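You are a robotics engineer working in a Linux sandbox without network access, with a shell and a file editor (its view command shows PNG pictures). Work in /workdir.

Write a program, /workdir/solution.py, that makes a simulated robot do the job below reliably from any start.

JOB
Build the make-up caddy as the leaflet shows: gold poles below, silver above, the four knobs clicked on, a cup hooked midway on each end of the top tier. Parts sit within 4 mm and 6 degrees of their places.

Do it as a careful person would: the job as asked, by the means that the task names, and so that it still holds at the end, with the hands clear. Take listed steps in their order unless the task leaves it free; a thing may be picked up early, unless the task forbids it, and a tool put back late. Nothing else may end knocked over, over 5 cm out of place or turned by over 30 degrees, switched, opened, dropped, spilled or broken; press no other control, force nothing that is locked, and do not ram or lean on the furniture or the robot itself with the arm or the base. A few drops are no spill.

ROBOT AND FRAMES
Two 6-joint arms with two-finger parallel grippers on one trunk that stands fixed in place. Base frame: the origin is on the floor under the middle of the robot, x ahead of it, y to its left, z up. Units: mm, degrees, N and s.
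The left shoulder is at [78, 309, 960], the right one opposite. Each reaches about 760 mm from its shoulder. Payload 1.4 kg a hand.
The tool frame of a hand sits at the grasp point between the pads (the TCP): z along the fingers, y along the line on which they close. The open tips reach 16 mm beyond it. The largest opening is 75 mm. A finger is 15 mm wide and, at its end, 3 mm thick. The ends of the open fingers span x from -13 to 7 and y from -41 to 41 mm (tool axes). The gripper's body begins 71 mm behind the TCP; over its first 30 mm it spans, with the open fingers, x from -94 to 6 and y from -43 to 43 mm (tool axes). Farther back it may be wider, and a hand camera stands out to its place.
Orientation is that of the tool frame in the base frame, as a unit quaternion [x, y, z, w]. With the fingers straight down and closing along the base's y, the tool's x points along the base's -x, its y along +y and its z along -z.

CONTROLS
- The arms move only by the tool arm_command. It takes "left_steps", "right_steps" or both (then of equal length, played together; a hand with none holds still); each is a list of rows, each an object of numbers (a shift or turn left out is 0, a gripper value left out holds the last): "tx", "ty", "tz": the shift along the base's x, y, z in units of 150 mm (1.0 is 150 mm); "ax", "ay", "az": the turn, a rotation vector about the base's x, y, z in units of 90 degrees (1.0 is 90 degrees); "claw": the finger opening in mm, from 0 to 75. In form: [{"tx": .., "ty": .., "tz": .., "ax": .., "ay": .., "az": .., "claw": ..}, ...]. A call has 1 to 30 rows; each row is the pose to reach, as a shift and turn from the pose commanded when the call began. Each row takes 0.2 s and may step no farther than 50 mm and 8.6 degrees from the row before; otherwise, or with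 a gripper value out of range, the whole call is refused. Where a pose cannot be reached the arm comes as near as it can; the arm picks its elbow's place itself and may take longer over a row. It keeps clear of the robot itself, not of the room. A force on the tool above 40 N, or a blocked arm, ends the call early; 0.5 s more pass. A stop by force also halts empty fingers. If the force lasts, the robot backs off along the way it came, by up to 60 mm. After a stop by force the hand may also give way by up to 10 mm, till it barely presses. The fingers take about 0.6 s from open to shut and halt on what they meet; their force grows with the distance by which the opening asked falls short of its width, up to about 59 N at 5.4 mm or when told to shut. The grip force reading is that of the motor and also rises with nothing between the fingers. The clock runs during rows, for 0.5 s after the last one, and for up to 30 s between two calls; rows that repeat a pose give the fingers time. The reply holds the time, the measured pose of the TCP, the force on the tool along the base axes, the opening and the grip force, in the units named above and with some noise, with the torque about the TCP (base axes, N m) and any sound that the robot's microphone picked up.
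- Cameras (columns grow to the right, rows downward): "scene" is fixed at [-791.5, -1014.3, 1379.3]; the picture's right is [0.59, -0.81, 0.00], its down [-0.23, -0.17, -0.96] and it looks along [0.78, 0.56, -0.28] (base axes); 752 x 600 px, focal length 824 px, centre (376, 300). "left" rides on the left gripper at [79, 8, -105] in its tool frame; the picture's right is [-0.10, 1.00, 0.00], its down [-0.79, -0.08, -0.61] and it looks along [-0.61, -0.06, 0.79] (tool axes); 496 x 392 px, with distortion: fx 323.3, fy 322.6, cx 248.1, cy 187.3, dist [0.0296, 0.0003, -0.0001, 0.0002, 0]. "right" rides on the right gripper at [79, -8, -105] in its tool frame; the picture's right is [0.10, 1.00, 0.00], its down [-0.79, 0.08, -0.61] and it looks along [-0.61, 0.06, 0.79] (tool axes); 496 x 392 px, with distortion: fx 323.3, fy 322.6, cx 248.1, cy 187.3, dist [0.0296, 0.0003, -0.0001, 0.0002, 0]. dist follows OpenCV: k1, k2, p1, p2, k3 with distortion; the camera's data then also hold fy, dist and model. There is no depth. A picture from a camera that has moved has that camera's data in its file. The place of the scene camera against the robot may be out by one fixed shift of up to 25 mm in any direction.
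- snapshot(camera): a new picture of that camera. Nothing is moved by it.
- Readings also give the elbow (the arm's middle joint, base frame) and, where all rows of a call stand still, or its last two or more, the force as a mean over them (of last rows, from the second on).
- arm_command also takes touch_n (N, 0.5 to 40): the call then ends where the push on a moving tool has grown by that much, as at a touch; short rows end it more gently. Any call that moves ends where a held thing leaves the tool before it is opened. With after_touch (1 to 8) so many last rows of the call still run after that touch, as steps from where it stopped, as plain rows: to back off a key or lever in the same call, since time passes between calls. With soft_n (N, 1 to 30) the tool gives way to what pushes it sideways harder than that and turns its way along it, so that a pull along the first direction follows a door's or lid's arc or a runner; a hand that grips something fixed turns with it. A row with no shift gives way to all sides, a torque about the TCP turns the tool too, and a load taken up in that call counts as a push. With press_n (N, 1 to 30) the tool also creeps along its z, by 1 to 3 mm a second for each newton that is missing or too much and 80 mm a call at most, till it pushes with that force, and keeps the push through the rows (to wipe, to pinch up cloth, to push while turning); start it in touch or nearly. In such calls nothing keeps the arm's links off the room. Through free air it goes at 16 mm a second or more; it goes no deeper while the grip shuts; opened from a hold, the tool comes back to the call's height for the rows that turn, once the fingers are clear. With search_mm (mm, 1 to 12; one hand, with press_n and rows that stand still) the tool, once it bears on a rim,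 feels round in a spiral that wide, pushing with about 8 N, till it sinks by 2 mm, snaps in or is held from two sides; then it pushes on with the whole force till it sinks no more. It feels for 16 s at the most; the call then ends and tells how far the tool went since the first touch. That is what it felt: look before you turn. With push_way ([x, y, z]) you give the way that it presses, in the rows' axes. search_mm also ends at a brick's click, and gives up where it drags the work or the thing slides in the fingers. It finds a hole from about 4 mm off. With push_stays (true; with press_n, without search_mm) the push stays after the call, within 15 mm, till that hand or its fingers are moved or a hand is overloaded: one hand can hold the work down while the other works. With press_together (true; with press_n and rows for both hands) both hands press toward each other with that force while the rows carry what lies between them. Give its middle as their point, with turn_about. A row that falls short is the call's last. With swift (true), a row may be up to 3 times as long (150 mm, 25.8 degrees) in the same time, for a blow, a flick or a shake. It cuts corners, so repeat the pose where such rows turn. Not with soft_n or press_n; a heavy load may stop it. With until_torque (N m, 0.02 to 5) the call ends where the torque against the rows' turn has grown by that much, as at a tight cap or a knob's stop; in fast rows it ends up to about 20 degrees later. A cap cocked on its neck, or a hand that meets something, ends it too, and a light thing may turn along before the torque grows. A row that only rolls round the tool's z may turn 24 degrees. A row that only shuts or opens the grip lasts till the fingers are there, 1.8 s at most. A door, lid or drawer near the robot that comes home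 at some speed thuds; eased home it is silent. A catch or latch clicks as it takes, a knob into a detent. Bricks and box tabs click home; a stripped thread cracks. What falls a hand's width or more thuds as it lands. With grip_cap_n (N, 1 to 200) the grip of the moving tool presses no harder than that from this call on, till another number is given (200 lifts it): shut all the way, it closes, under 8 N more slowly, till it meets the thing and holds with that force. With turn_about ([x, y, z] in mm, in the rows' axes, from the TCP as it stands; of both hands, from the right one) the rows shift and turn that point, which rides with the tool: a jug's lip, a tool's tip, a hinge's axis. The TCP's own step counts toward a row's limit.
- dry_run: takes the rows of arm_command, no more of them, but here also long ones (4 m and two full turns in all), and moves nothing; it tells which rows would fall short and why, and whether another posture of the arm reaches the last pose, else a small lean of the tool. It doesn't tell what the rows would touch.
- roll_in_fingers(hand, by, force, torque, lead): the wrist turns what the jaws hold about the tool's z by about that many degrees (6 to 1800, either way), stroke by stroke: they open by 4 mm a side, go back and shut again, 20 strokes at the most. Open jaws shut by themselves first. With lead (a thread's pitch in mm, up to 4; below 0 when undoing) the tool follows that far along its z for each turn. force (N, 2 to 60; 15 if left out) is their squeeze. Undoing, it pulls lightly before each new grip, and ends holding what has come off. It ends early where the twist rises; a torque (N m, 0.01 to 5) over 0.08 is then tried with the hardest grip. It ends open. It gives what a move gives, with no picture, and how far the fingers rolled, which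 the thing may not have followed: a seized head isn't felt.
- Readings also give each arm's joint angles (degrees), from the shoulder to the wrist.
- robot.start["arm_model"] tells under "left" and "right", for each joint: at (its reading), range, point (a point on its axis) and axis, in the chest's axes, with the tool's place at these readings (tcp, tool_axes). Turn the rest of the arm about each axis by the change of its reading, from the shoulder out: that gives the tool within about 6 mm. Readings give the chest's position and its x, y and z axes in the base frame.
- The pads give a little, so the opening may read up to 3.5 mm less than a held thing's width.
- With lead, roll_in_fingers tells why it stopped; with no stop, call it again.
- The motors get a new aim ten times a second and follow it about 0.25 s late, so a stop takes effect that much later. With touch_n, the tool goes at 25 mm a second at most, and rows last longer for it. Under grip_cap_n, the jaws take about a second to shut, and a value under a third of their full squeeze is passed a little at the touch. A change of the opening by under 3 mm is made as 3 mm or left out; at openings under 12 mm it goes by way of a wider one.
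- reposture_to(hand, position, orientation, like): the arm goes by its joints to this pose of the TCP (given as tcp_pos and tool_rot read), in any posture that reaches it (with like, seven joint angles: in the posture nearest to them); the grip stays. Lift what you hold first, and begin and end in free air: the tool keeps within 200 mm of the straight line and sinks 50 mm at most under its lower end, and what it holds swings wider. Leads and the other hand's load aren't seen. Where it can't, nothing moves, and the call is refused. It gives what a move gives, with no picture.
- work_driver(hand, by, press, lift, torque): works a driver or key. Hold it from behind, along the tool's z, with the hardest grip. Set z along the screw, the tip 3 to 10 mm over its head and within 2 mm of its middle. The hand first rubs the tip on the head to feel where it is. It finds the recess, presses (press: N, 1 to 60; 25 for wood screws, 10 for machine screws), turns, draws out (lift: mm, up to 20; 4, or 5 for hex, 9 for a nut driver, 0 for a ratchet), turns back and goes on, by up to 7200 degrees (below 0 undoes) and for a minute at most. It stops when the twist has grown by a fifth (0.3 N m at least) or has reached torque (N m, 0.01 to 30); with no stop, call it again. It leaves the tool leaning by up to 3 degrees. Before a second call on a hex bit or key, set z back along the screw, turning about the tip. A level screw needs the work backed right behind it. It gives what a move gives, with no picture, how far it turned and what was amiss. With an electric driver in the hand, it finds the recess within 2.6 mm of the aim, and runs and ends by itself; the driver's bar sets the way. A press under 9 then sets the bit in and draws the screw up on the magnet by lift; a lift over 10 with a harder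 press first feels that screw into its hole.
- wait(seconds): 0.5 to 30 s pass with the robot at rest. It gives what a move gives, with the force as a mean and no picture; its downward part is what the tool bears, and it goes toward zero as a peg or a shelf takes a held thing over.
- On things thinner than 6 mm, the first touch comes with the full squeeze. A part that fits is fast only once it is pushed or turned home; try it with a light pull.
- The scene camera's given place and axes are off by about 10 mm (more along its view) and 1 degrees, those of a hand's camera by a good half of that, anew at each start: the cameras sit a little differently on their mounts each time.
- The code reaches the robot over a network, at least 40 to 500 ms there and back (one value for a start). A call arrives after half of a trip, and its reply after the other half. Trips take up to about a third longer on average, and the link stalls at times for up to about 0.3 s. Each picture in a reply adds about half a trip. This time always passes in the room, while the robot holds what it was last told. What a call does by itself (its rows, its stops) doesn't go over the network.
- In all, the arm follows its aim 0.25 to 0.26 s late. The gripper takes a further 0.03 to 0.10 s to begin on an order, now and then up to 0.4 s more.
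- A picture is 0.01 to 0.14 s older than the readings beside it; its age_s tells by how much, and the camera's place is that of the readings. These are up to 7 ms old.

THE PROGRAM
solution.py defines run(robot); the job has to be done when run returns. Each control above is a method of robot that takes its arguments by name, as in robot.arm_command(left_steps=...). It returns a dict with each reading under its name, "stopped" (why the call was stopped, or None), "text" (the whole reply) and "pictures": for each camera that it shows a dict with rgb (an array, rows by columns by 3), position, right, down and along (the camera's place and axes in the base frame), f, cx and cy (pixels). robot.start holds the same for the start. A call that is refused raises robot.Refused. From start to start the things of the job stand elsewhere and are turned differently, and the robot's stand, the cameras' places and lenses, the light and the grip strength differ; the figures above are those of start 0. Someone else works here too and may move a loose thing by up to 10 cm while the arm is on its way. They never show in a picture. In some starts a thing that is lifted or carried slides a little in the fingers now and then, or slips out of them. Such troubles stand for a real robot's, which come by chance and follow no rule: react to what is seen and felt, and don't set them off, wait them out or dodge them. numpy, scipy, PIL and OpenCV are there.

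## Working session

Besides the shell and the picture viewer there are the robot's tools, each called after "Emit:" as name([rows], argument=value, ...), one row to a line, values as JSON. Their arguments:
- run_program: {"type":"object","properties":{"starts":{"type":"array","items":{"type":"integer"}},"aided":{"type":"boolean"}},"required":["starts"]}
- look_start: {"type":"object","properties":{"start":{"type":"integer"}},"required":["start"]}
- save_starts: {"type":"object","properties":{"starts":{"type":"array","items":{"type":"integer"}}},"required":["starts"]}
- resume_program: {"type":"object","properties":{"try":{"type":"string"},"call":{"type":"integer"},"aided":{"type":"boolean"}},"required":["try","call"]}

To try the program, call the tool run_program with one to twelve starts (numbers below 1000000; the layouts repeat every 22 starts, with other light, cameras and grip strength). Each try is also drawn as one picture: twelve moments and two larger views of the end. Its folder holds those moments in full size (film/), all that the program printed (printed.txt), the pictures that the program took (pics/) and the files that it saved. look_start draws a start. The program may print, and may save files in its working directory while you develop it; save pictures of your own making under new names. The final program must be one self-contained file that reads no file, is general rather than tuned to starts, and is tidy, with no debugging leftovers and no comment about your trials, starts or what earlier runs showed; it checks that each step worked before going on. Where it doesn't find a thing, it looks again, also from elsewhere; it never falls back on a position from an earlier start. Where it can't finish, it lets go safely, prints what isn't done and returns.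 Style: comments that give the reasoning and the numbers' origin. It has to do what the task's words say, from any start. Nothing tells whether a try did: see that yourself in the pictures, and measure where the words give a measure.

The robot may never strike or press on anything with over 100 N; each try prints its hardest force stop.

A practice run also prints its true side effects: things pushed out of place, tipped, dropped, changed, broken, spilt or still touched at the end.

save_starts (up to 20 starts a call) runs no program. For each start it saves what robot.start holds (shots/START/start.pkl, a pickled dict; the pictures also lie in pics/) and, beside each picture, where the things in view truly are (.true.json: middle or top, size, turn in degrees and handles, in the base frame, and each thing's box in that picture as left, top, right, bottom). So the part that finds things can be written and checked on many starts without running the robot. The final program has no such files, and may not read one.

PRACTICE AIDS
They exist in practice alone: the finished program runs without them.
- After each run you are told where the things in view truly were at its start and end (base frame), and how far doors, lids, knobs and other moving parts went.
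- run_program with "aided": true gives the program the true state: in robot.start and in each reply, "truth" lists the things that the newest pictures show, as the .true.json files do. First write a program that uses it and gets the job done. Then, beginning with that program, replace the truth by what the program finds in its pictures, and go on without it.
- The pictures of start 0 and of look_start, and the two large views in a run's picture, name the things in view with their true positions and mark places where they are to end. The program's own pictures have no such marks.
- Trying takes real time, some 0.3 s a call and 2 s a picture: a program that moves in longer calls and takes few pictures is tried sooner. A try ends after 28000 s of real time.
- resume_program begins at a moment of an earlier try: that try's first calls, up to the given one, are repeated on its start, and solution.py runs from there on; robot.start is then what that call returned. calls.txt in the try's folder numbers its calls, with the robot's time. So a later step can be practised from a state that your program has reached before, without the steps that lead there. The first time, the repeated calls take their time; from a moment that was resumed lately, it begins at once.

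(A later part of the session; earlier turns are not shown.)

```bash
cd /workdir; cat dev/src/10_geometry.py dev/src/20_shapes.py dev/src/30_filter.py
```

```text
"""Builds the three-tier make-up caddy with two soft arms and their hand cameras.

The arms' readings are centimetres off at the fingertips, and the fits are tighter than a
millimetre. So everything is done by sight: outlines of known parts are matched to the edges in
the hand cameras' pictures, and one Kalman filter holds the parts' poses together with the errors
of the arms. While one hand fits a part, the other watches from the side.

Units are mm and degrees. A pose is a 4 x 4 matrix; most functions also take stacks of them.
"""
import collections
import copy
import functools
import itertools
import math

import cv2
import numpy as np
from scipy.sparse.csgraph import dijkstra
from scipy.spatial import cKDTree
from scipy.spatial.transform import Rotation

X, Y, Z = 0, 1, 2


# ---------------------------------------------------------------------------------------- poses

def shift(x=0.0, y=0.0, z=0.0):
    x, y, z = np.broadcast_arrays(x, y, z)
    T = np.tile(np.eye(4), x.shape + (1, 1))
    T[..., X, 3], T[..., Y, 3], T[..., Z, 3] = x, y, z
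    return T


def turn(axis, degrees):
    a, i, j = np.radians(degrees), (axis + 1) % 3, (axis + 2) % 3
    T = np.tile(np.eye(4), np.shape(a) + (1, 1))
    T[..., i, i] = T[..., j, j] = np.cos(a)
    T[..., j, i], T[..., i, j] = np.sin(a), -np.sin(a)
    return T


def pose(axes, place):
    """The pose with these (nearly) square axes as its columns."""
    u, _, v = np.linalg.svd(axes)
    T = shift(*place)
    T[:3, :3] = u @ v
    return T


def inverse(T):
    out = np.array(T)
    out[..., :3, :3] = np.swapaxes(T[..., :3, :3], -1, -2)
    out[..., :3, 3:] = -out[..., :3, :3] @ T[..., :3, 3:]
    return out


def apply(T, points):
    points = np.asarray(points, float)
    place = T[..., None, :3, 3] if points.ndim > 1 else T[..., :3, 3]
    return points @ np.swapaxes(T[..., :3, :3], -1, -2) + place


def twist(v):
    """The pose for a shift v[:3] and a rotation vector v[3:]."""
    T = shift(*v[:3])
    T[:3, :3] = cv2.Rodrigues(np.radians(np.asarray(v[3:], float)))[0]
    return T


def untwist(T):
    return np.r_[T[:3, 3], Rotation.from_matrix(T[:3, :3]).as_rotvec(degrees=True)]


def step_between(A, B):
    """The shift and the turn about A's origin that lead from A to B, in the outer axes."""
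    return np.r_[B[:3, 3] - A[:3, 3], untwist(B @ inverse(A))[3:]]


def stepped(A, step):
    T = twist(np.r_[0, 0, 0, step[3:]]) @ A
    T[:3, 3] = A[:3, 3] + step[:3]
    return T


def adjoint(T):
    """Carries a small twist from T's own frame to the outer one."""
    R, out = T[:3, :3], np.zeros((6, 6))
    out[:3, :3] = out[3:, 3:] = R
    out[:3, 3:] = np.radians(cross(T[:3, 3], R.T).T)
    return out


def cross(a, b):
    return a[..., [Y, Z, X]] * b[..., [Z, X, Y]] - a[..., [Z, X, Y]] * b[..., [Y, Z, X]]


def norm(v):
    return np.sqrt((v * v).sum(-1))


def unit(v):
    return v / (norm(v)[..., None] + 1e-9)


def grid(*ranges):
    """Every combination of the values, as one flat array for each range."""
    return [a.ravel() for a in np.meshgrid(*ranges, indexing="ij")]


# ------------------------------------------------------------------------------ the arms' build

# Lengths and ranges from robot.start["arm_model"]. The joints are counted so that both arms obey
# the same formulas: yaw, shoulder, elbow, wrist pitch, wrist side, roll.
SIDES = {"left": 1, "right": -1}
UPPER_ARM, FOREARM, ELBOW_BEND, WRIST, HAND, TCP_OFFSET = 264.0, 252.24, 13.76, 74.0, 166.3, 44.0
JOINT_AXES = (Z, Y, Y, Y, X, Z)
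JOINT_LOW = np.array([-148, -88, ELBOW_BEND + 12, -88, -88, -118])   # the elbow never quite straight
JOINT_HIGH = np.array([148, 118, 175, 88, 88, 118])
DOWN = turn(Y, 180)
FLANGE_TO_TOOL = shift(-TCP_OFFSET, 0, -HAND) @ DOWN


def shoulder(side):
    return np.array([60.0, 300.0 * side, 960.0])


def link_steps(side, q):
    """From each joint's frame to the next."""
    q = np.moveaxis(q, -1, 0)
    return [shift(*shoulder(side)) @ turn(Z, q[0]),
            shift(x=20) @ turn(Y, q[1]),
            shift(z=UPPER_ARM) @ turn(Y, q[2] - ELBOW_BEND),
            shift(z=FOREARM) @ turn(Y, q[3] + ELBOW_BEND - 180),
            shift(z=-WRIST) @ turn(X, q[4]),
            turn(Z, q[5])]


def link_frames(side, q):
    """The six joints' frames, and the tool's as the last."""
    return list(itertools.accumulate(link_steps(side, q) + [FLANGE_TO_TOOL], np.matmul))


def forward(side, q):
    return link_frames(side, q)[-1]


def backward(side, T):
    """The joints for a tool pose, elbow up. Out of reach, the elbow comes out straight."""
    flange = T @ inverse(FLANGE_TO_TOOL)
    x, y, z = np.moveaxis(flange[..., :3, 3] - shoulder(side), -1, 0)
    yaw = np.degrees(np.arctan2(y, x))
    M = turn(Z, -yaw) @ flange
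    pitch = np.arctan2(M[..., 0, 2], M[..., 2, 2])
    out, up = np.hypot(x, y) - 20 + WRIST * np.sin(pitch), z + WRIST * np.cos(pitch)
    cosine = (out ** 2 + up ** 2 - UPPER_ARM ** 2 - FOREARM ** 2) / (2 * UPPER_ARM * FOREARM)
    elbow = np.arccos(np.clip(cosine, -1, 1))
    lean = np.arctan2(out, up) - np.arctan2(FOREARM * np.sin(elbow), UPPER_ARM + FOREARM * np.cos(elbow))
    rest = np.degrees([lean, elbow, pitch - lean - elbow, np.arcsin(np.clip(-M[..., 1, 2], -1, 1)),
                       np.arctan2(M[..., 1, 0], M[..., 1, 1])])
    return np.stack([yaw, *rest], -1) + [0, 0, ELBOW_BEND, 180 - ELBOW_BEND, 0, 0]


def joint_margin(q):
    return np.minimum(q - JOINT_LOW, JOINT_HIGH - q).min(-1)


def pointing(heading, tilt):
    """Fingers that close level, tilted from straight down toward the heading, camera behind."""
    return turn(Z, heading) @ turn(Y, -np.asarray(tilt)) @ DOWN


def camera_mount(side):
    """The hand camera in the tool frame, as the task gives it."""
    axes = [[-0.0974 * side, 0.9952, 0], [-0.787, -0.077 * side, -0.612], [-0.609, -0.0598 * side, 0.7907]]
    return pose(np.transpose(axes), [79.3, 7.9 * side, -104.6])
# --------------------------------------------------------------------------------------- shapes

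OUTLINE, BORE, CREASE = 1, 2, 3     # how an edge shows: against the background, dark inside, anyhow


class Shape:
    """A mesh of lofts. A loft is a list of (ring of points, how that ring shows as an edge); it runs
    from the underside outward, up and inward, so that all faces look out."""

    def __init__(self, *lofts):
        points, faces, edges = [], [], []
        for loft in lofts:
            n, first_point, first_face = len(loft[0][0]), len(points), len(faces)
            for ring, _ in loft:
                points.extend(ring)
            for k, i in itertools.product(range(len(loft) - 1), range(n)):
                j, p, f = (i + 1) % n, first_point + k * n, first_face + k * n
                faces.append([p + i, p + j, p + n + j, p + n + i])
                edges.append([p + j, p + n + j, f + i, f + j, 0])
                if k:
                    edges.append([p + i, p + j, f + i, f - n + i, loft[k][1]])
        self.points, self.faces, self.edges = np.array(points), np.array(faces), np.array(edges)
        corners = self.points[self.faces]
        self.normals = cross(corners[:, 2] - corners[:, 0], corners[:, 3] - corners[:, 1])
        self.face_middles = corners.mean(1)
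        self.middle = (self.points.min(0) + self.points.max(0)) / 2
        self.radius = norm(self.points - self.middle).max()

    def facing(self, eye):
        return ((eye - self.face_middles) * self.normals).sum(1) > 0

    def skin(self, spacing):
        """Points all over the surface, about this far apart."""
        cloud = []
        for a, b, c, d in self.points[self.faces]:
            u, v = (np.linspace(0, 1, int(2 * length / spacing) + 2)
                    for length in (max(norm(b - a), norm(c - d)), max(norm(d - a), norm(c - b))))
            u, v = (w[:, None] for w in grid(u, v))
            cloud.append((a * (1 - u) + b * u) * (1 - v) + (d * (1 - u) + c * u) * v)
        cloud = np.concatenate(cloud)
        return cloud[np.unique(np.round(cloud / spacing), axis=0, return_index=True)[1]]


def round_loft(profile, at=(0, 0), n=20):
    """From (radius, height[, edge]) rows. The polygon is widened to the circle's mean radius."""
    a, widen = np.arange(n) * 2 * np.pi / n, 2 / (1 + math.cos(math.pi / n))
    ring = np.c_[np.cos(a), np.sin(a), np.zeros(n)] * widen
    return [(ring * max(r, 0.001) + [*at, z], sum(edge)) for r, z, *edge in profile]


def square_loft(half_x, half_y, radius, profile, at=(0, 0)):
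    """A rectangle with round corners, from (inset, height[, edge]) rows; it is capped at both ends."""
    a = np.pi / 2 * np.add(*grid(range(4), np.linspace(0, 1, 4)))
    signs = np.repeat([(1, 1), (-1, 1), (-1, -1), (1, -1)], 4, axis=0)
    rings = []
    for inset, z, *edge in profile:
        r = max(radius - inset, 0.01)
        xy = signs * [half_x - inset - r, half_y - inset - r] + r * np.c_[np.cos(a), np.sin(a)]
        rings.append((np.c_[xy + at, np.full(16, z)], sum(edge)))
    return capped(rings)


def capped(rings):
    first, last = ((r.mean(0) + 0.001 * (r - r.mean(0)), 0) for r in (rings[0][0], rings[-1][0]))
    return [first, *rings, last]


def box(x, y, z):
    """The eight corners for three (from, to) pairs."""
    return np.array(list(itertools.product(x, y, z)), float)


# ---------------------------------------------------------------------------------------- parts

# All sizes were measured by fitting these shapes to close pictures of the kit.
TRAY_X, TRAY_Y, WALL = 100.0, 60.0, 2.0                 # half sizes of the base and the tiers
CORNERS = [(88.0, 48.0), (-88.0, 48.0), (-88.0, -48.0), (88.0, -48.0)]   # the poles' axes
BASE_RIM, SOCKET_TOP, SOCKET_FLOOR, TIER_RIM, BOSS_TOP = 42.0, 40.5, 21.0, 25.5, 12.5
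POLE_RADIUS, PIN_RADIUS = 7.0, 3.8
GOLD_SHOULDER, GOLD_TIP, SILVER_SHOULDER, SILVER_TIP = 89.0, 118.0, 65.3, 87.0
BALL_RADIUS, BALL_HEIGHT, STEM_RADIUS = 10.5, 25.5, 7.7
CUP_X, CUP_Y, CUP_RIM, HOOK_X, HOOK_TOP, LIP_END = 17.0, 22.2, 42.0, 25.1, 44.5, 28.0
MAT_X, MAT_Y, MAT_THICKNESS, MAT_TOP = 160.0, 380.0, 9.0, 754.0
ROW_X, ROW_YS, PEG_YS = -115.0, (189.0, 241.0, 293.0, 345.0), (-75.0, -25.0, 25.0, 75.0)


def tray_shape(bottom, rim, boss):
    walls = square_loft(TRAY_X, TRAY_Y, 8, [(3, bottom), (0.9, bottom + 0.9), (0, bottom + 3), (0, rim),
                                            (WALL, rim), (WALL, bottom + 2)])
    return Shape(walls, *(round_loft([(0, bottom + 2), *boss, (0, boss[-1][1])], at, 16) for at in CORNERS))


def pole_shape(shoulder_height, tip):
    return Shape(round_loft([(0, 0), (POLE_RADIUS, 0), (POLE_RADIUS, shoulder_height, CREASE),
                             (PIN_RADIUS, shoulder_height), (PIN_RADIUS, tip - 2.3), (1.4, tip), (0, tip)]))


def knob_shape():
    arc = np.linspace(-math.acos(STEM_RADIUS / BALL_RADIUS), np.pi / 2, 12)
    ball = [(BALL_RADIUS * math.cos(a), BALL_HEIGHT + BALL_RADIUS * math.sin(a)) for a in arc]
    return Shape(round_loft([(0, 12), (4.2, 12), (4.2, 0, BORE), (STEM_RADIUS, 0), *ball]))


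def cup_shape():
    """The hook is on the +x side: a plate on the rim, and a lip that hangs from it."""
    return Shape(square_loft(CUP_X, CUP_Y, 5, [(1, 0), (0, 1), (0, CUP_RIM), (2.8, CUP_RIM), (2.8, 2)]),
                 square_loft(5.3, 18.4, 0.5, [(0, CUP_RIM), (0, HOOK_TOP)], (HOOK_X - 5.3, 0)),
                 square_loft(1.0, 18.4, 0.5, [(0, LIP_END), (0, CUP_RIM)], (HOOK_X - 1, 0)))


# A finger's cross sections in the tool frame: z, then x of its front and back, then y of its
# inner and outer face counted from the pad.
FINGER = np.array([(-62, 5, -75, 4, 24), (-45, 5, -63.7, 3.3, 22.7), (-9.4, 5.4, -30.5, 0.8, 7.6),
                   (16, 6.5, -7.2, -0.2, 2.4)])


def finger_shape(side):
    rings = [np.array([[front, side * outer, z], [back, side * outer, z], [back, side * inner, z],
                       [front, side * inner, z]])[::side] for z, front, back, inner, outer in FINGER]
    return Shape(capped([(ring, 0) for ring in rings]))


class Kind:
    """What all parts of one sort share. `colour` weighs red, green and blue so that the part stands out."""

    def __init__(self, name, shape, colour=None):
        self.name, self.shape, self.colour = name, shape, colour
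        self.skin = shape.skin(2.5 if shape.radius < 200 else 100)


PINK, GOLDEN, GREEN, DARK = (1.5, -2.0, 0.5), (0.9, 0.4, -1.3), (-1.6, 1.6, 0.0), (-0.4, -0.4, -0.4)
BASE = Kind("base", tray_shape(15.5, BASE_RIM, [(10, 17.5), (10, 41), (8, 41), (6.9, 39.2, BORE), (6.9, 21)]), PINK)
TIER = Kind("tier", tray_shape(0, TIER_RIM, [(8, 2), (8, BOSS_TOP), (3.9, BOSS_TOP, BORE), (3.9, 2.5)]))
GOLD = Kind("gold pole", pole_shape(GOLD_SHOULDER, GOLD_TIP), GOLDEN)
SILVER = Kind("silver pole", pole_shape(SILVER_SHOULDER, SILVER_TIP))
KNOB = Kind("knob", knob_shape(), PINK)
CUP = Kind("cup", cup_shape(), PINK)
MAT = Kind("mat", Shape(square_loft(MAT_X, MAT_Y, 0.1, [(0, -0.1), (0, 0)])), GREEN)
HOLDER = Kind("holder", Shape(round_loft([(0, 0), (12.7, 0), (12.7, 18), (0, 18)])), GOLDEN)
PEG = Kind("peg", Shape(round_loft([(0, 0), (3.8, 0), (3.8, 8), (0, 8)])), GOLDEN)
FINGERS = {side: Kind("finger", finger_shape(side), DARK) for side in (1, -1)}
BALL = unit(np.random.default_rng(0).normal(size=(100, 3)))         # points all over a unit sphere
BASE.skin = np.concatenate([BASE.skin] + [8 * BALL + [x, y, 8] for x, y in CORNERS])    # its grey feet


def arm_blocks(side, width):
    """Convex blocks that cover an arm, as (index into link_frames, corners)."""
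    blocks = [(6, box((-94, 8), (-55, 55), (-101, -59))), (6, box((-80, -8), (-36, 36), (-190, -101))),
              (6, box((70, 100), (9 * side - 16, 9 * side + 16), (-134, -103))),
              (6, box((-8, 75), (-15, 15), (-130, -108))),
              (3, box((-35, 75), (-35, 35), (-110, 30))), (2, box((-35, 75), (-35, 35), (-30, FOREARM))),
              (1, box((-35, 35), (-40, 40), (0, UPPER_ARM + 35))), (0, box((-50, 55), (-50, 50), (-110, 40)))]
    for s, k in itertools.product((1, -1), range(3)):
        blocks.append((6, FINGERS[s].shape.points[4 * k + 4:4 * k + 12] + [0, s * width / 2, 0]))
    return blocks


@functools.cache
def arm_balls(side, width):
    """Balls that fill an arm, as rows of (index into link_frames, x, y, z, radius)."""
    balls = [(6, x, y, -82, 21) for x in (-73, -43, -14) for y in (-28, 0, 28)]
    balls += [(6, 85, 9 * side + y, -119, 12) for y in (-7, 7)] + [(6, x, 6 * side, -119, 11) for x in (10, 28, 46, 64)]
    balls += [(6, -44, 0, -125, 36), (6, -44, 0, -165, 36), (3, 0, 0, 0, 45), (3, 0, 0, -70, 42), (3, 45, 0, -70, 42)]
    balls += [(2, -45 * (1 - k / 4), 0, FOREARM * k / 5, 45) for k in range(5)]
    balls += [(1, 0, 0, UPPER_ARM * k / 4, 50) for k in (2, 3, 4)]
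    for z in (14.5, 11, 6, 0, -8, -18, -30, -44, -56):
        front, back, inner, outer = (np.interp(z, FINGER[:, 0], FINGER[:, k]) for k in range(1, 5))
        r = max(1.5, (outer - inner) / 2)
        for x, s in zip(*grid(np.linspace(front - r, back + r, 4 if z > -20 else 5), (1, -1))):
            balls.append((6, x, s * (width / 2 + inner + r), z, r))
    return np.array(balls)
# -------------------------------------------------------------------------- the Kalman filter

def spread(along, about):
    """A covariance from the standard deviations along and about x, y and z (one number for all three)."""
    return np.diag(np.r_[np.broadcast_to(along, 3), np.broadcast_to(about, 3)] ** 2.0)


class Belief:
    """The joint covariance of all uncertain poses, each with six numbers in its own frame."""

    def __init__(self):
        self.guesses, self.P = [], np.zeros((0, 0))

    def saved(self):
        return [guess.T for guess in self.guesses], self.P.copy()

    def restore(self, saved):
        for guess, T in zip(self.guesses, saved[0]):
            guess.T = T
        self.P = saved[1].copy()

    def forget_from(self, count):
        del self.guesses[count:]
        self.P = self.P[:6 * count, :6 * count].copy()

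    def follow(self, chain):
        """The pose at the end of a chain of poses and guesses, and how the state twists it."""
        T, J = np.eye(4), np.zeros((6, len(self.P)))
        for link in chain:
            if isinstance(link, Guess):
                T = T @ link.T
                J[:, link.slot] = adjoint(T)
            else:
                T = T @ link
        return T, J


class Guess:
    """An uncertain pose."""

    def __init__(self, belief, T, covariance):
        self.belief, self.slot = belief, slice(len(belief.P), len(belief.P) + 6)
        belief.guesses.append(self)
        belief.P = np.pad(belief.P, (0, 6))
        self.reset(T, covariance)

    def reset(self, T, covariance):
        self.fade(0)
        self.T = T
        self.loosen(covariance)

    def fade(self, share):
        self.belief.P[self.slot] *= share
        self.belief.P[:, self.slot] *= share

    def loosen(self, covariance):
        self.belief.P[self.slot, self.slot] += covariance


def end_of(chain):
    T = np.eye(4)
    for link in chain:
        T = T @ (link.T if isinstance(link, Guess) else link)
    return T


class Thing:
    """A part, posed in the frame of what carries it: the mat, a hand or another part."""

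    def __init__(self, belief, kind, parent, T, covariance):
        self.kind, self.parent, self.guess = kind, parent, Guess(belief, T, covariance)
        self.seated = False         # whether it is home in its parent, so that they move as one

    def chain(self):
        return (self.parent.chain() if self.parent else []) + [self.guess]

    @property
    def T(self):
        return end_of(self.chain())

    @property
    def middle(self):
        return apply(self.T, self.kind.shape.middle)

    def doubt(self, along, about, frame=None):
        """A covariance along and about a frame's axes; by default the base's axes through the middle."""
        to_own = adjoint(inverse(self.T) @ (shift(*self.middle) if frame is None else frame))
        return to_own @ spread(along, about) @ to_own.T

    def loosen(self, *doubt):
        self.guess.loosen(self.doubt(*doubt))

    def put(self, parent, T, *doubt):
        """Starts anew at T, carried by this parent."""
        self.parent = parent
        self.guess.reset(inverse(parent.T) @ T, spread(0, 0))
        self.loosen(*doubt)

    def root(self):
        return self.parent.root() if self.seated else self

    def rides_on(self, other):
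        return self is other or self.parent is other or (
            isinstance(self.parent, Thing) and self.parent.rides_on(other))
```

```bash
cd /workdir; cat dev/src/40_vision.py dev/src/50_finding.py dev/src/60_arm.py
```

```text
# ------------------------------------------------------------------------------------- pictures

class View:
    """A hand camera's picture, with the chain that poses the camera and what the arms hide in it."""

    def __init__(self, picture, balance, chain, blocks):
        self.chain, self.T = chain, end_of(chain)
        self.height, self.width = picture["rgb"].shape[:2]
        self.f, self.c = np.array([picture["f"], picture["fy"]]), np.array([picture["cx"], picture["cy"]])
        self.k1 = picture["dist"][0]
        self.rgb = picture["rgb"] * balance
        self.chroma = chroma(self.rgb)
        self.free_depth = np.full((self.height, self.width), 1e4, np.float32)
        for corners in blocks:
            if norm(corners.mean(0) - self.T[:3, 3]) > 35:          # not this camera's own housing
                self.cover(apply(inverse(self.T), corners))
        # Their own edges must not be taken for a part's, so the arms hide 3 px more all round.
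        self.free_depth = cv2.erode(self.free_depth, np.ones((7, 7), np.uint8))

    def cover(self, corners):
        a, b = np.array(list(itertools.combinations(corners, 2))).transpose(1, 0, 2)
        cloud = np.concatenate([a + t * (b - a) for t in np.linspace(0, 1, 9)])
        cloud = cloud[cloud[:, Z] > 8]
        if len(cloud) > 2:
            mask = np.zeros(self.free_depth.shape, np.uint8)
            cv2.fillConvexPoly(mask, cv2.convexHull(self.pixels(cloud).round().astype(np.int32)), 1)
            self.free_depth[mask > 0] = np.minimum(self.free_depth[mask > 0], cloud[:, Z].min())

    def pixels(self, seen):
        """Where points in the camera's frame show. Of the distortion only k1 amounts to anything."""
        xy = seen[..., :2] / np.maximum(seen[..., 2:], 1)
        return self.c + self.f * xy * (1 + self.k1 * np.minimum((xy * xy).sum(-1, keepdims=True), 1.5))

    def rays(self, pixels):
        xy = (pixels - self.c) / self.f
        return np.c_[xy / (1 + self.k1 * (xy * xy).sum(-1, keepdims=True)), np.ones(len(xy))]

    def shows(self, pixels, depth):
        column, row = np.moveaxis(pixels.round().astype(int), -1, 0)
        inside = (column > 3) & (row > 3) & (column < self.width - 4) & (row < self.height - 4) & (depth > 20)
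        return inside & (depth < self.free_depth[row * inside, column * inside])


def sample(image, pixels):
    pixels = pixels.astype(np.float32)
    return cv2.remap(image, pixels[..., 0], pixels[..., 1], cv2.INTER_LINEAR, borderMode=cv2.BORDER_REPLICATE)


def chroma(rgb):
    """Red and blue against green, as logarithms: shade does not change them."""
    soft = cv2.GaussianBlur(rgb, (0, 0), 1.0) + 8
    return np.log(soft[..., 0] / soft[..., 1]), np.log(soft[..., 2] / soft[..., 1])


def white_balance(pictures):
    """Gains that take out a camera's colour cast: the bright, nearly grey pixels are table and wall."""
    rgb = np.concatenate([picture["rgb"] for picture in pictures]).astype(np.float32)
    (red, blue), light = chroma(rgb), rgb.mean(2)
    grey = (light > np.percentile(light, 60)) & (light < 250) & (abs(red) < 0.25) & (abs(blue) < 0.3)
    return np.exp(np.float32([-np.median(red[grey]), 0, -np.median(blue[grey]) - 0.05]))


# -------------------------------------------------------------- matching outlines to pictures

def front_triangles(shape, seen_pose):
    faces = shape.faces[shape.facing(inverse(seen_pose)[:3, 3])]
    return apply(seen_pose, shape.points)[np.r_[faces[:, [0, 1, 2]], faces[:, [0, 2, 3]]]]


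def behind(triangles, points):
    """Which points lie over 1 mm behind one of the triangles; all in the camera's frame."""
    a, b, c = triangles.transpose(1, 0, 2)
    rays, inside = points.astype(np.float32), True
    for p, q in ((a, b), (b, c), (c, a)):
        inside = inside & (rays @ cross(p, q).T.astype(np.float32) < 0)
    i, j = np.nonzero(inside)
    normal = cross(b[j] - a[j], c[j] - a[j])
    share = (normal * a[j]).sum(1) / (normal * points[i]).sum(1)
    hidden = np.zeros(len(points), bool)
    hidden[i[(1 - share) * norm(points[i]) > 1]] = True
    return hidden


class Sighting:
    """The edge points that one thing should show in one view, and the edges found near them."""

    def __init__(self, view, thing, seen_pose, own_triangles, other_triangles):
        self.view, self.thing, shape = view, thing, thing.kind.shape
        front = shape.facing(inverse(seen_pose)[:3, 3])
        start, end, face, other_face, shows_as = shape.edges.T
        rim = front[face] != front[other_face]
        corners = apply(seen_pose, shape.points)
        used = np.flatnonzero(rim | ((shows_as > 0) & front[face]))
        # One point every 3 px or so; the long outlines need fewer.
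        a, b = corners[start[used]], corners[end[used]]
        depth = np.maximum((a[:, Z] + b[:, Z]) / 2, shape.radius)
        length = np.minimum(norm(view.pixels(a) - view.pixels(b)), norm(a - b) * view.f[0] / depth)
        marks = np.arange(1.5, length.sum(), np.clip(shape.radius / 25, 3, 6))
        k = np.searchsorted(np.cumsum(length), marks)
        points = a[k] + ((np.cumsum(length)[k] - marks) / length[k])[:, None] * (b - a)[k]
        pixels, edge = view.pixels(points), used[k]
        along = unit(view.pixels(points + 0.5 * unit(b - a)[k]) - pixels)
        across = np.c_[-along[:, 1], along[:, 0]]
        outward = across * np.where(front[face[edge]], 1, -1)[:, None]
        keep = view.shows(pixels, points[:, Z])
        keep[keep] = ~behind(np.concatenate([own_triangles, *other_triangles]), points[keep])
        outline = keep & rim[edge]
        outline[outline] = ~behind(own_triangles, 3000 * view.rays((pixels + 2 * outward)[outline]))
        keep &= outline | (shows_as[edge] > 0)
        self.points = apply(inverse(seen_pose), points[keep])
        self.pixels, self.depth = pixels[keep], points[keep, Z]
        self.normals = np.where(outline[:, None], outward, across)[keep]
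        self.shows_as = np.where(outline, OUTLINE, shows_as[edge])[keep]

    def search(self, reach):
        """Finds for each point the likeliest edge within `reach` px along its normal."""
        half = int(max(2, reach / 2.5))                 # the filter's half width, in half pixels
        offsets = np.arange(-2 * math.ceil(reach) - half - 2, 2 * math.ceil(reach) + half + 3) / 2
        line = self.pixels[:, None] + offsets[:, None] * self.normals[:, None]
        along = (self.normals[:, ::-1] * [-1.2, 1.2])[:, None]
        profile = sum(sample(self.view.rgb, line + k * along) for k in (-1, 0, 1)) / 3
        sums = np.cumsum(np.pad(profile, ((0, 0), (1, 0), (0, 0))), 1)
        before, after = sums[:, half:-half - 1] - sums[:, :-2 * half - 1], sums[:, 2 * half + 1:] - sums[:, half + 1:-half]
        rise, offsets, line = (after - before) / half, offsets[half:-half], line[:, half:-half]
        brighter = rise.mean(2)
        strength = np.sqrt(brighter ** 2 + 2 * ((rise - brighter[..., None]) ** 2).sum(2))
        strength[self.shows_as == BORE] = brighter[self.shows_as == BORE]
        if self.thing.kind.colour:
            strength[self.shows_as == OUTLINE] = -rise[self.shows_as == OUTLINE] @ self.thing.kind.colour
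        strength /= profile[:, half:-half].mean(2) + 25
        left, middle, right = strength[:, :-2], strength[:, 1:-1], strength[:, 2:]
        peak = (middle >= left) & (middle > right) & (middle > 0.018)       # above the grain
        peak &= self.view.shows(line[:, 1:-1], self.depth[:, None])
        merit = peak * np.minimum(middle, 0.15) * np.exp(-0.5 * (offsets[1:-1] / (0.6 * reach)) ** 2)
        best = np.arange(len(merit)), merit.argmax(1)
        curve = np.minimum(left[best] - 2 * middle[best] + right[best], -1e-9)
        offset = offsets[1:-1][best[1]] + np.clip(0.25 * (left[best] - right[best]) / curve, -0.5, 0.5)
        self.found = self.pixels + offset[:, None] * self.normals
        self.weights = peak[best] * np.minimum(middle[best] / 0.08, 1)
        self.reach = reach

    def geometry(self, belief):
        """The points in the camera's frame, their pixels' slopes by a twist of the thing, and its slope."""
        (camera, J_camera), (T, J_thing) = belief.follow(self.view.chain), belief.follow(self.thing.chain())
        seen_pose = inverse(camera) @ T
        seen = apply(seen_pose, self.points)
        scaled = self.normals * self.view.f / seen[:, Z:]
        slope = np.c_[scaled, -(scaled * seen[:, :Z]).sum(1) / seen[:, Z]] @ seen_pose[:3, :3]
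        slope = np.c_[slope, np.radians(cross(self.points, slope))]
        return seen, slope, adjoint(inverse(T)) @ (J_thing - J_camera)

    def doubt(self, belief):
        """By how many pixels the points may be off (one standard deviation)."""
        _, slope, J = self.geometry(belief)
        return np.sqrt(np.percentile(((slope @ (J @ belief.P @ J.T)) * slope).sum(1), 80) + 1e-9)

    def evidence(self, belief, tolerance):
        """The normal equations that this sighting adds. Points beyond the tolerance fade out."""
        seen, slope, J = self.geometry(belief)
        miss = ((self.view.pixels(seen) - self.found) * self.normals).sum(1)
        self.hits = (abs(miss) < 1.0) * np.minimum(2 * self.weights, 1)
        weights = self.weights / (1 + (miss / tolerance) ** 2) ** 2 / tolerance ** 2
        # Neighbouring points share their errors, so no sighting counts as more than 40 of them.
        weights *= min(1, 40 / (self.weights.sum() + 1e-9))
        # Blur makes outlines swell or shrink by some 0.25 px; that is solved for and dropped.
        slope = np.c_[slope, self.shows_as == OUTLINE]
        H, g = slope.T @ (slope * weights[:, None]), slope.T @ (weights * miss)
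        swell = H[:6, 6] / (H[6, 6] + 0.25 ** -2)
        return J.T @ (H[:6, :6] - np.outer(swell, H[6, :6])) @ J, J.T @ (g[:6] - swell * g[6])


def sightings(view, things, wanted):
    """The sightings of the wanted things; `things` maps all that may hide them to their poses."""
    view.T = end_of(view.chain)
    order, seen_poses = list(things), inverse(view.T) @ np.array(list(things.values()))
    middles = np.array([apply(T, thing.kind.shape.middle) for thing, T in zip(order, seen_poses)])
    sizes = np.arcsin(np.minimum(1, [thing.kind.shape.radius for thing in order] / norm(middles)))
    triangles = functools.cache(lambda k: front_triangles(order[k].kind.shape, seen_poses[k]))
    found = []
    for k in np.flatnonzero(np.arccos(unit(middles)[:, Z]) - sizes < 0.8):      # half the picture's diagonal
        if order[k] in wanted:
            near = np.flatnonzero(np.arccos(unit(middles) @ unit(middles[k])) < sizes + sizes[k])
            others = [triangles(j) for j in near if j != k and order[j].kind is not MAT]
            found.append(Sighting(view, order[k], seen_poses[k], triangles(k), others))
    return [s for s in found if len(s.points) >= 6]


def fit(belief, views, things, wanted, widest=30):
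    """An iterated Kalman update by the outlines of the wanted things. The search for edges begins as
    wide as the doubt asks and narrows to 2 px. Gives the last sightings."""
    before, size = [g.T for g in belief.guesses], len(belief.P)
    change, limit, doubts = np.zeros(size), widest / 0.7, {}
    while True:
        poses = {thing: thing.T for thing in things}
        seen = [s for view in views for s in sightings(view, poses, wanted)]
        for s in seen:
            if (s.view, s.thing) not in doubts:
                doubts[s.view, s.thing] = 2 + 2.5 * s.doubt(belief)
        if not seen:
            return seen
        last = limit == 2
        limit = max(2, min(limit * 0.7, max(doubts.values())))
        for s in seen:
            s.search(min(limit, doubts[s.view, s.thing]))
        for narrowing in (1.0, 0.6, 0.4):
            H, g = map(sum, zip(*(s.evidence(belief, max(0.8, narrowing * s.reach)) for s in seen)))
            gain = np.eye(size) + belief.P @ H
            change = np.linalg.solve(gain, belief.P @ (H @ change - g))
            for guess, T in zip(belief.guesses, before):
                guess.T = T @ twist(change[guess.slot])
        if last:
            P = np.linalg.solve(gain, belief.P)
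            belief.P = (P + P.T) / 2
            return seen


def agreement(seen, thing):
    """The share of a thing's edge points that lie on edges, and how many points there are."""
    hits = np.concatenate([[]] + [s.hits for s in seen if s.thing is thing])
    return hits.sum() / max(len(hits), 1), len(hits)
# ------------------------------------------------------------------------------- finding parts

CELL = 2.0          # the overhead maps' mm per cell


def colour_mask(view, colour):
    """Where the picture has a kind's colour. The limits lie midway between the kit's colours."""
    red, blue = view.chroma
    if colour is PINK:
        return (red > 0.2) & (blue > -0.07)
    if colour is GOLDEN:
        return (red > -0.15) & (blue < -0.5)
    return (red < -0.12) & (blue < -0.09)


def silhouette(view, thing):
    mask = np.zeros((view.height, view.width), np.uint8)
    seen = apply(inverse(view.T) @ thing.T, thing.kind.shape.points)
    if (seen[:, Z] > 20).sum() > 2:
        cv2.fillConvexPoly(mask, cv2.convexHull(view.pixels(seen[seen[:, Z] > 20]).round().astype(np.int32)), 1)
    return mask


def grown(mask, pixels):
    return cv2.dilate(mask, cv2.getStructuringElement(cv2.MORPH_ELLIPSE, (2 * pixels + 1,) * 2))


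def overhead(views, kind, cells, known):
    """What the views show at these cells of a level plane, as a mean over the views. What really lies
    in the plane adds up; the rest smears out. For a coloured kind it is the share of views that show
    the colour. For the others it is the edges, as complex numbers that turn twice as fast as they do."""
    total, count = 0, 0
    for view in views:
        seen = apply(inverse(view.T), cells)
        pixels = view.pixels(seen)
        valid = view.shows(pixels, seen[..., Z])
        alike = [silhouette(view, thing) for thing in known if thing.kind.colour is kind.colour]
        if alike:
            valid &= sample(grown(np.max(alike, 0), 3), pixels) == 0
        if kind.colour:
            value = sample(colour_mask(view, kind.colour).astype(np.float32), pixels)
        else:
            down, across = np.gradient(np.log(sample(view.rgb.mean(2), pixels) + 20))
            slope = down + 1j * across
            value = slope ** 2 / (abs(slope) ** 2 + 0.03 ** 2)
        total, count = total + value * valid, count + valid
    return total / (count + 0.5)


def template(kind, T):
    """What `overhead` gives for a part at pose T above the origin."""
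    half = int((kind.shape.radius + 14) / CELL)
    inside = np.zeros((2 * half + 1,) * 2, np.uint8)
    cells = apply(T, kind.shape.points)[:, [Y, X]] / CELL + half
    cv2.fillConvexPoly(inside, cv2.convexHull((cells * 16).astype(np.int32)), 1, shift=4)
    if kind.colour:
        ring = cv2.dilate(inside, np.ones((11, 11))) - cv2.dilate(inside, np.ones((3, 3)))
        return inside / inside.sum() - ring / ring.sum()
    down, across = np.gradient(cv2.GaussianBlur(inside.astype(float), (0, 0), 1.2))
    edges = (down + 1j * across) ** 2
    return edges / abs(edges).sum()


def resting_poses(kind):
    """The ways a part can rest on a level top, with its middle above the origin."""
    turns = [np.eye(4)]
    if kind in (GOLD, SILVER):
        turns.append(turn(Y, 90))
    if kind is KNOB:        # on its ball and the end of its stem
        turns.insert(0, turn(Y, 90 - math.degrees(math.asin((BALL_RADIUS - STEM_RADIUS) / BALL_HEIGHT))))
    if kind is CUP:
        turns += [turn(Y, -90), turn(X, 90), turn(X, -90), turn(Y, math.degrees(math.atan2(LIP_END, HOOK_X - CUP_X)))]
    poses = []
    for T in turns:
        x, y, _ = apply(T, kind.shape.middle)
        poses.append(shift(-x, -y, 0 if kind is BASE else -apply(T, kind.shape.points)[:, Z].min()) @ T)
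    return poses


def correlate(image, kernel):
    parts = (np.real, np.imag) if np.iscomplexobj(image) else (np.real,)
    return sum(cv2.filter2D(part(image).astype(np.float32), -1, part(kernel).astype(np.float32),
                            borderType=cv2.BORDER_CONSTANT) for part in parts)


def rough_poses(views, kind, xs, ys, floor, known):
    """Yields the likeliest places of a part that rests on this floor within the two ranges, each
    as a list of poses to try."""
    xs, ys, rests = np.arange(*xs, CELL), np.arange(*ys, CELL), resting_poses(kind)
    yaws = np.arange(0, 180, 4 if kind in (BASE, TIER) else 10)
    scores, best_yaws, maps = [], [], {}
    for rest in rests:
        heights = apply(rest, kind.shape.points)[:, Z]
        level = 8 * round((heights.max() if kind is TIER else (heights.min() + heights.max()) / 2) / 8)
        if level not in maps:
            cells = np.stack(np.meshgrid(xs, ys, [floor + level], indexing="ij"), -1)[:, :, 0]
            maps[level] = overhead(views, kind, cells, known) ** (3 if kind.colour else 1)
        by_yaw = np.array([correlate(maps[level], template(kind, turn(Z, yaw) @ rest)) for yaw in yaws])
        scores.append(by_yaw.max(0))
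        best_yaws.append(yaws[by_yaw.argmax(0)])
    # The maps tell little of which way round a small part lies; the outlines decide that.
    spins = (0,) if kind in (BASE, TIER) else (0, 180) if kind in (GOLD, SILVER) else (0, 90, 180, 270)
    best, gap = np.max(scores, 0), int(0.8 * kind.shape.radius / CELL)
    while best.max() > 0.05:
        i, j = np.unravel_index(best.argmax(), best.shape)
        yield [shift(xs[i], ys[j], floor) @ turn(Z, yaw[i, j] + spin) @ rest
               for rest, score, yaw in zip(rests, scores, best_yaws) if score[i, j] > 0.6 * best[i, j]
               for spin in spins]
        best[max(i - gap, 0):i + gap + 1, max(j - gap, 0):j + gap + 1] = 0


def colour_agreement(views, thing, others):
    """How well a thing's silhouette and the patch of its colour overlap, other things apart."""
    shared = total = 0
    for view in views:
        inside = silhouette(view, thing)
        counted = (grown(inside, 6) > 0) & (view.free_depth > norm(thing.middle - view.T[:3, 3]))
        if not counted.any():
            continue
        for other in others:
            if other.kind is not MAT and (other.kind.colour is PINK or other.kind in (GOLD, SILVER)) and (
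                    norm(other.middle - thing.middle) < 130 + other.kind.shape.radius):
                counted &= grown(silhouette(view, other), 2) == 0
        coloured, inside = colour_mask(view, thing.kind.colour or GREEN)[counted], inside[counted] > 0
        if thing.kind.colour:
            shared, total = shared + (coloured & inside).sum(), total + (coloured | inside).sum()
        else:
            shared, total = shared + (~coloured & inside).sum(), total + inside.sum()
    return shared / max(total, 1) if thing.kind is not SILVER else 1      # silver mirrors the mat


def match(views, kind, T, known, covariance):
    """Fits a part from pose T on, with the cameras held fixed. Gives (merit from 0 to 1, pose)."""
    belief, middle = Belief(), shift(*kind.shape.middle)
    pivot = Thing(belief, kind, None, shift(*(T @ middle)[:3, 3]), covariance)
    thing = Thing(belief, kind, pivot, inverse(pivot.T) @ T, spread(0, 0))
    share, count = agreement(fit(belief, views, known + [thing], [thing]), thing)
    if any(norm(thing.middle - other.middle) < min(0.6 * min(kind.shape.radius, other.kind.shape.radius), 20 + 50 * (
            kind in (BASE, TIER))) for other in known if other.kind.shape.radius < 1.5 * kind.shape.radius):
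        return 0, thing.T
    return share * count / (count + 10) * colour_agreement(views, thing, known), thing.T


def best_match(views, kind, poses, known, covariance):
    """Tries all the poses on the four nearest views that show the place, and the best two on eight."""
    def distance(view):
        seen = apply(inverse(view.T) @ poses[0], kind.shape.middle)
        return norm(seen) + 1000 * (not view.shows(view.pixels(seen), seen[Z]))

    views = [copy.copy(view) for view in sorted(views, key=distance)[:8]]
    for view in views:
        view.chain = [view.T]
    for count in (4, 8):
        results = sorted((match(views[:count], kind, T, known, covariance) for T in poses), key=lambda r: -r[0])
        poses = [T for _, T in results[:2]]
    return results[0]


def rough_mat(views):
    """The mat lies about square to the robot; this finds the place that covers the most green."""
    xs, ys = np.arange(100, 1000, 10.0), np.arange(-800, 800, 10.0)
    cells = np.stack(np.meshgrid(xs, ys, [MAT_TOP], indexing="ij"), -1)[:, :, 0]
    green = np.minimum(overhead(views, MAT, cells, []), 0.6).astype(np.float32)
    covered = cv2.boxFilter(green, -1, (int(MAT_Y / 5) + 1, int(MAT_X / 5) + 1), borderType=cv2.BORDER_CONSTANT)
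    i, j = np.unravel_index(covered.argmax(), covered.shape)
    return shift(xs[i], ys[j], MAT_TOP) if covered.max() > 0.15 else None
# ----------------------------------------------------------------------------------------- arms

SLOP = spread(0.8, 0.15)        # what fixed joint errors leave unexplained from posture to posture
# Measured by pressing on a fixed thing: N m a radian for each joint, and the mm a newton by which
# the arm bends beyond what its motors read.
JOINT_STIFFNESS, FLEX = np.array([400, 400, 600, 13, 10.5, 10]), 0.35


class Arm:
    """One arm's readings, and the guesses that lead from them to where its tool really is."""

    def __init__(self, belief, name):
        self.name, self.side = name, SIDES[name]
        sizes = (0.5, 1.0, 1.0, 2.5, 2.5, 2.5)          # the task: mostly 2 to 6 degrees in all
        self.errors = [Guess(belief, np.eye(4), spread(0, np.eye(3)[axis] * size))
                       for axis, size in zip(JOINT_AXES, sizes)]
        self.slop = Guess(belief, np.eye(4), SLOP)
        self.mount = Guess(belief, camera_mount(self.side), spread(6, 0.45))
        self.reading, self.q, self.width, self.force = None, None, 75.0, np.zeros(3)
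        self.opening, self.way_up = 75.0, None          # while down at a part: how wide to open, where to rise to
        self.sent = None                                # while it presses: where the command has got to
        self.balance, self.lens = None, None            # its camera's colour gains, and a view of the open hand

    def read(self, T):
        """Takes a new reading of the tool. The slop changes wholly over some 150 mm or 30 degrees."""
        if self.reading is not None:
            step = step_between(self.reading, T)
            share = math.exp(-norm(step[:3]) / 300 - norm(step[3:]) / 60)
            self.slop.fade(share)
            self.slop.loosen((1 - share ** 2) * SLOP)
            self.slop.T = twist(share * untwist(self.slop.T))
        self.reading, self.q = T, backward(self.side, T)

    def links(self, q):
        return [link for pair in zip(link_steps(self.side, q), self.errors) for link in pair] + [FLANGE_TO_TOOL]

    def chain(self):
        return self.links(self.q) + [self.slop]

    @property
    def T(self):
        return end_of(self.chain())

    @property
    def offsets(self):
        """True joint angles minus read ones."""
        return np.array([untwist(error.T)[3 + axis] for error, axis in zip(self.errors, JOINT_AXES)])

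    def joints_for(self, T):
        """The read joint angles at which the real tool is at T."""
        return backward(self.side, T @ inverse(self.slop.T)) - self.offsets

    def reading_for(self, T):
        return forward(self.side, self.joints_for(T))

    def lead_for(self, newtons):
        """By what step the command must lead the tool for it to press straight down that much harder."""
        frames = link_frames(self.side, self.q)
        torques = [T[:3, axis] @ cross(frames[-1][:3, 3] - T[:3, 3], np.array([0, 0, -newtons / 1000]))
                   for T, axis in zip(frames, JOINT_AXES)]
        ahead = forward(self.side, self.q + np.degrees(torques / JOINT_STIFFNESS))
        return step_between(self.reading, shift(z=-FLEX * newtons) @ ahead)

    def blocks(self):
        frames = link_frames(self.side, self.q + self.offsets)[:-1] + [self.T]
        return [apply(frames[link], corners) for link, corners in arm_blocks(self.side, self.width)]
```

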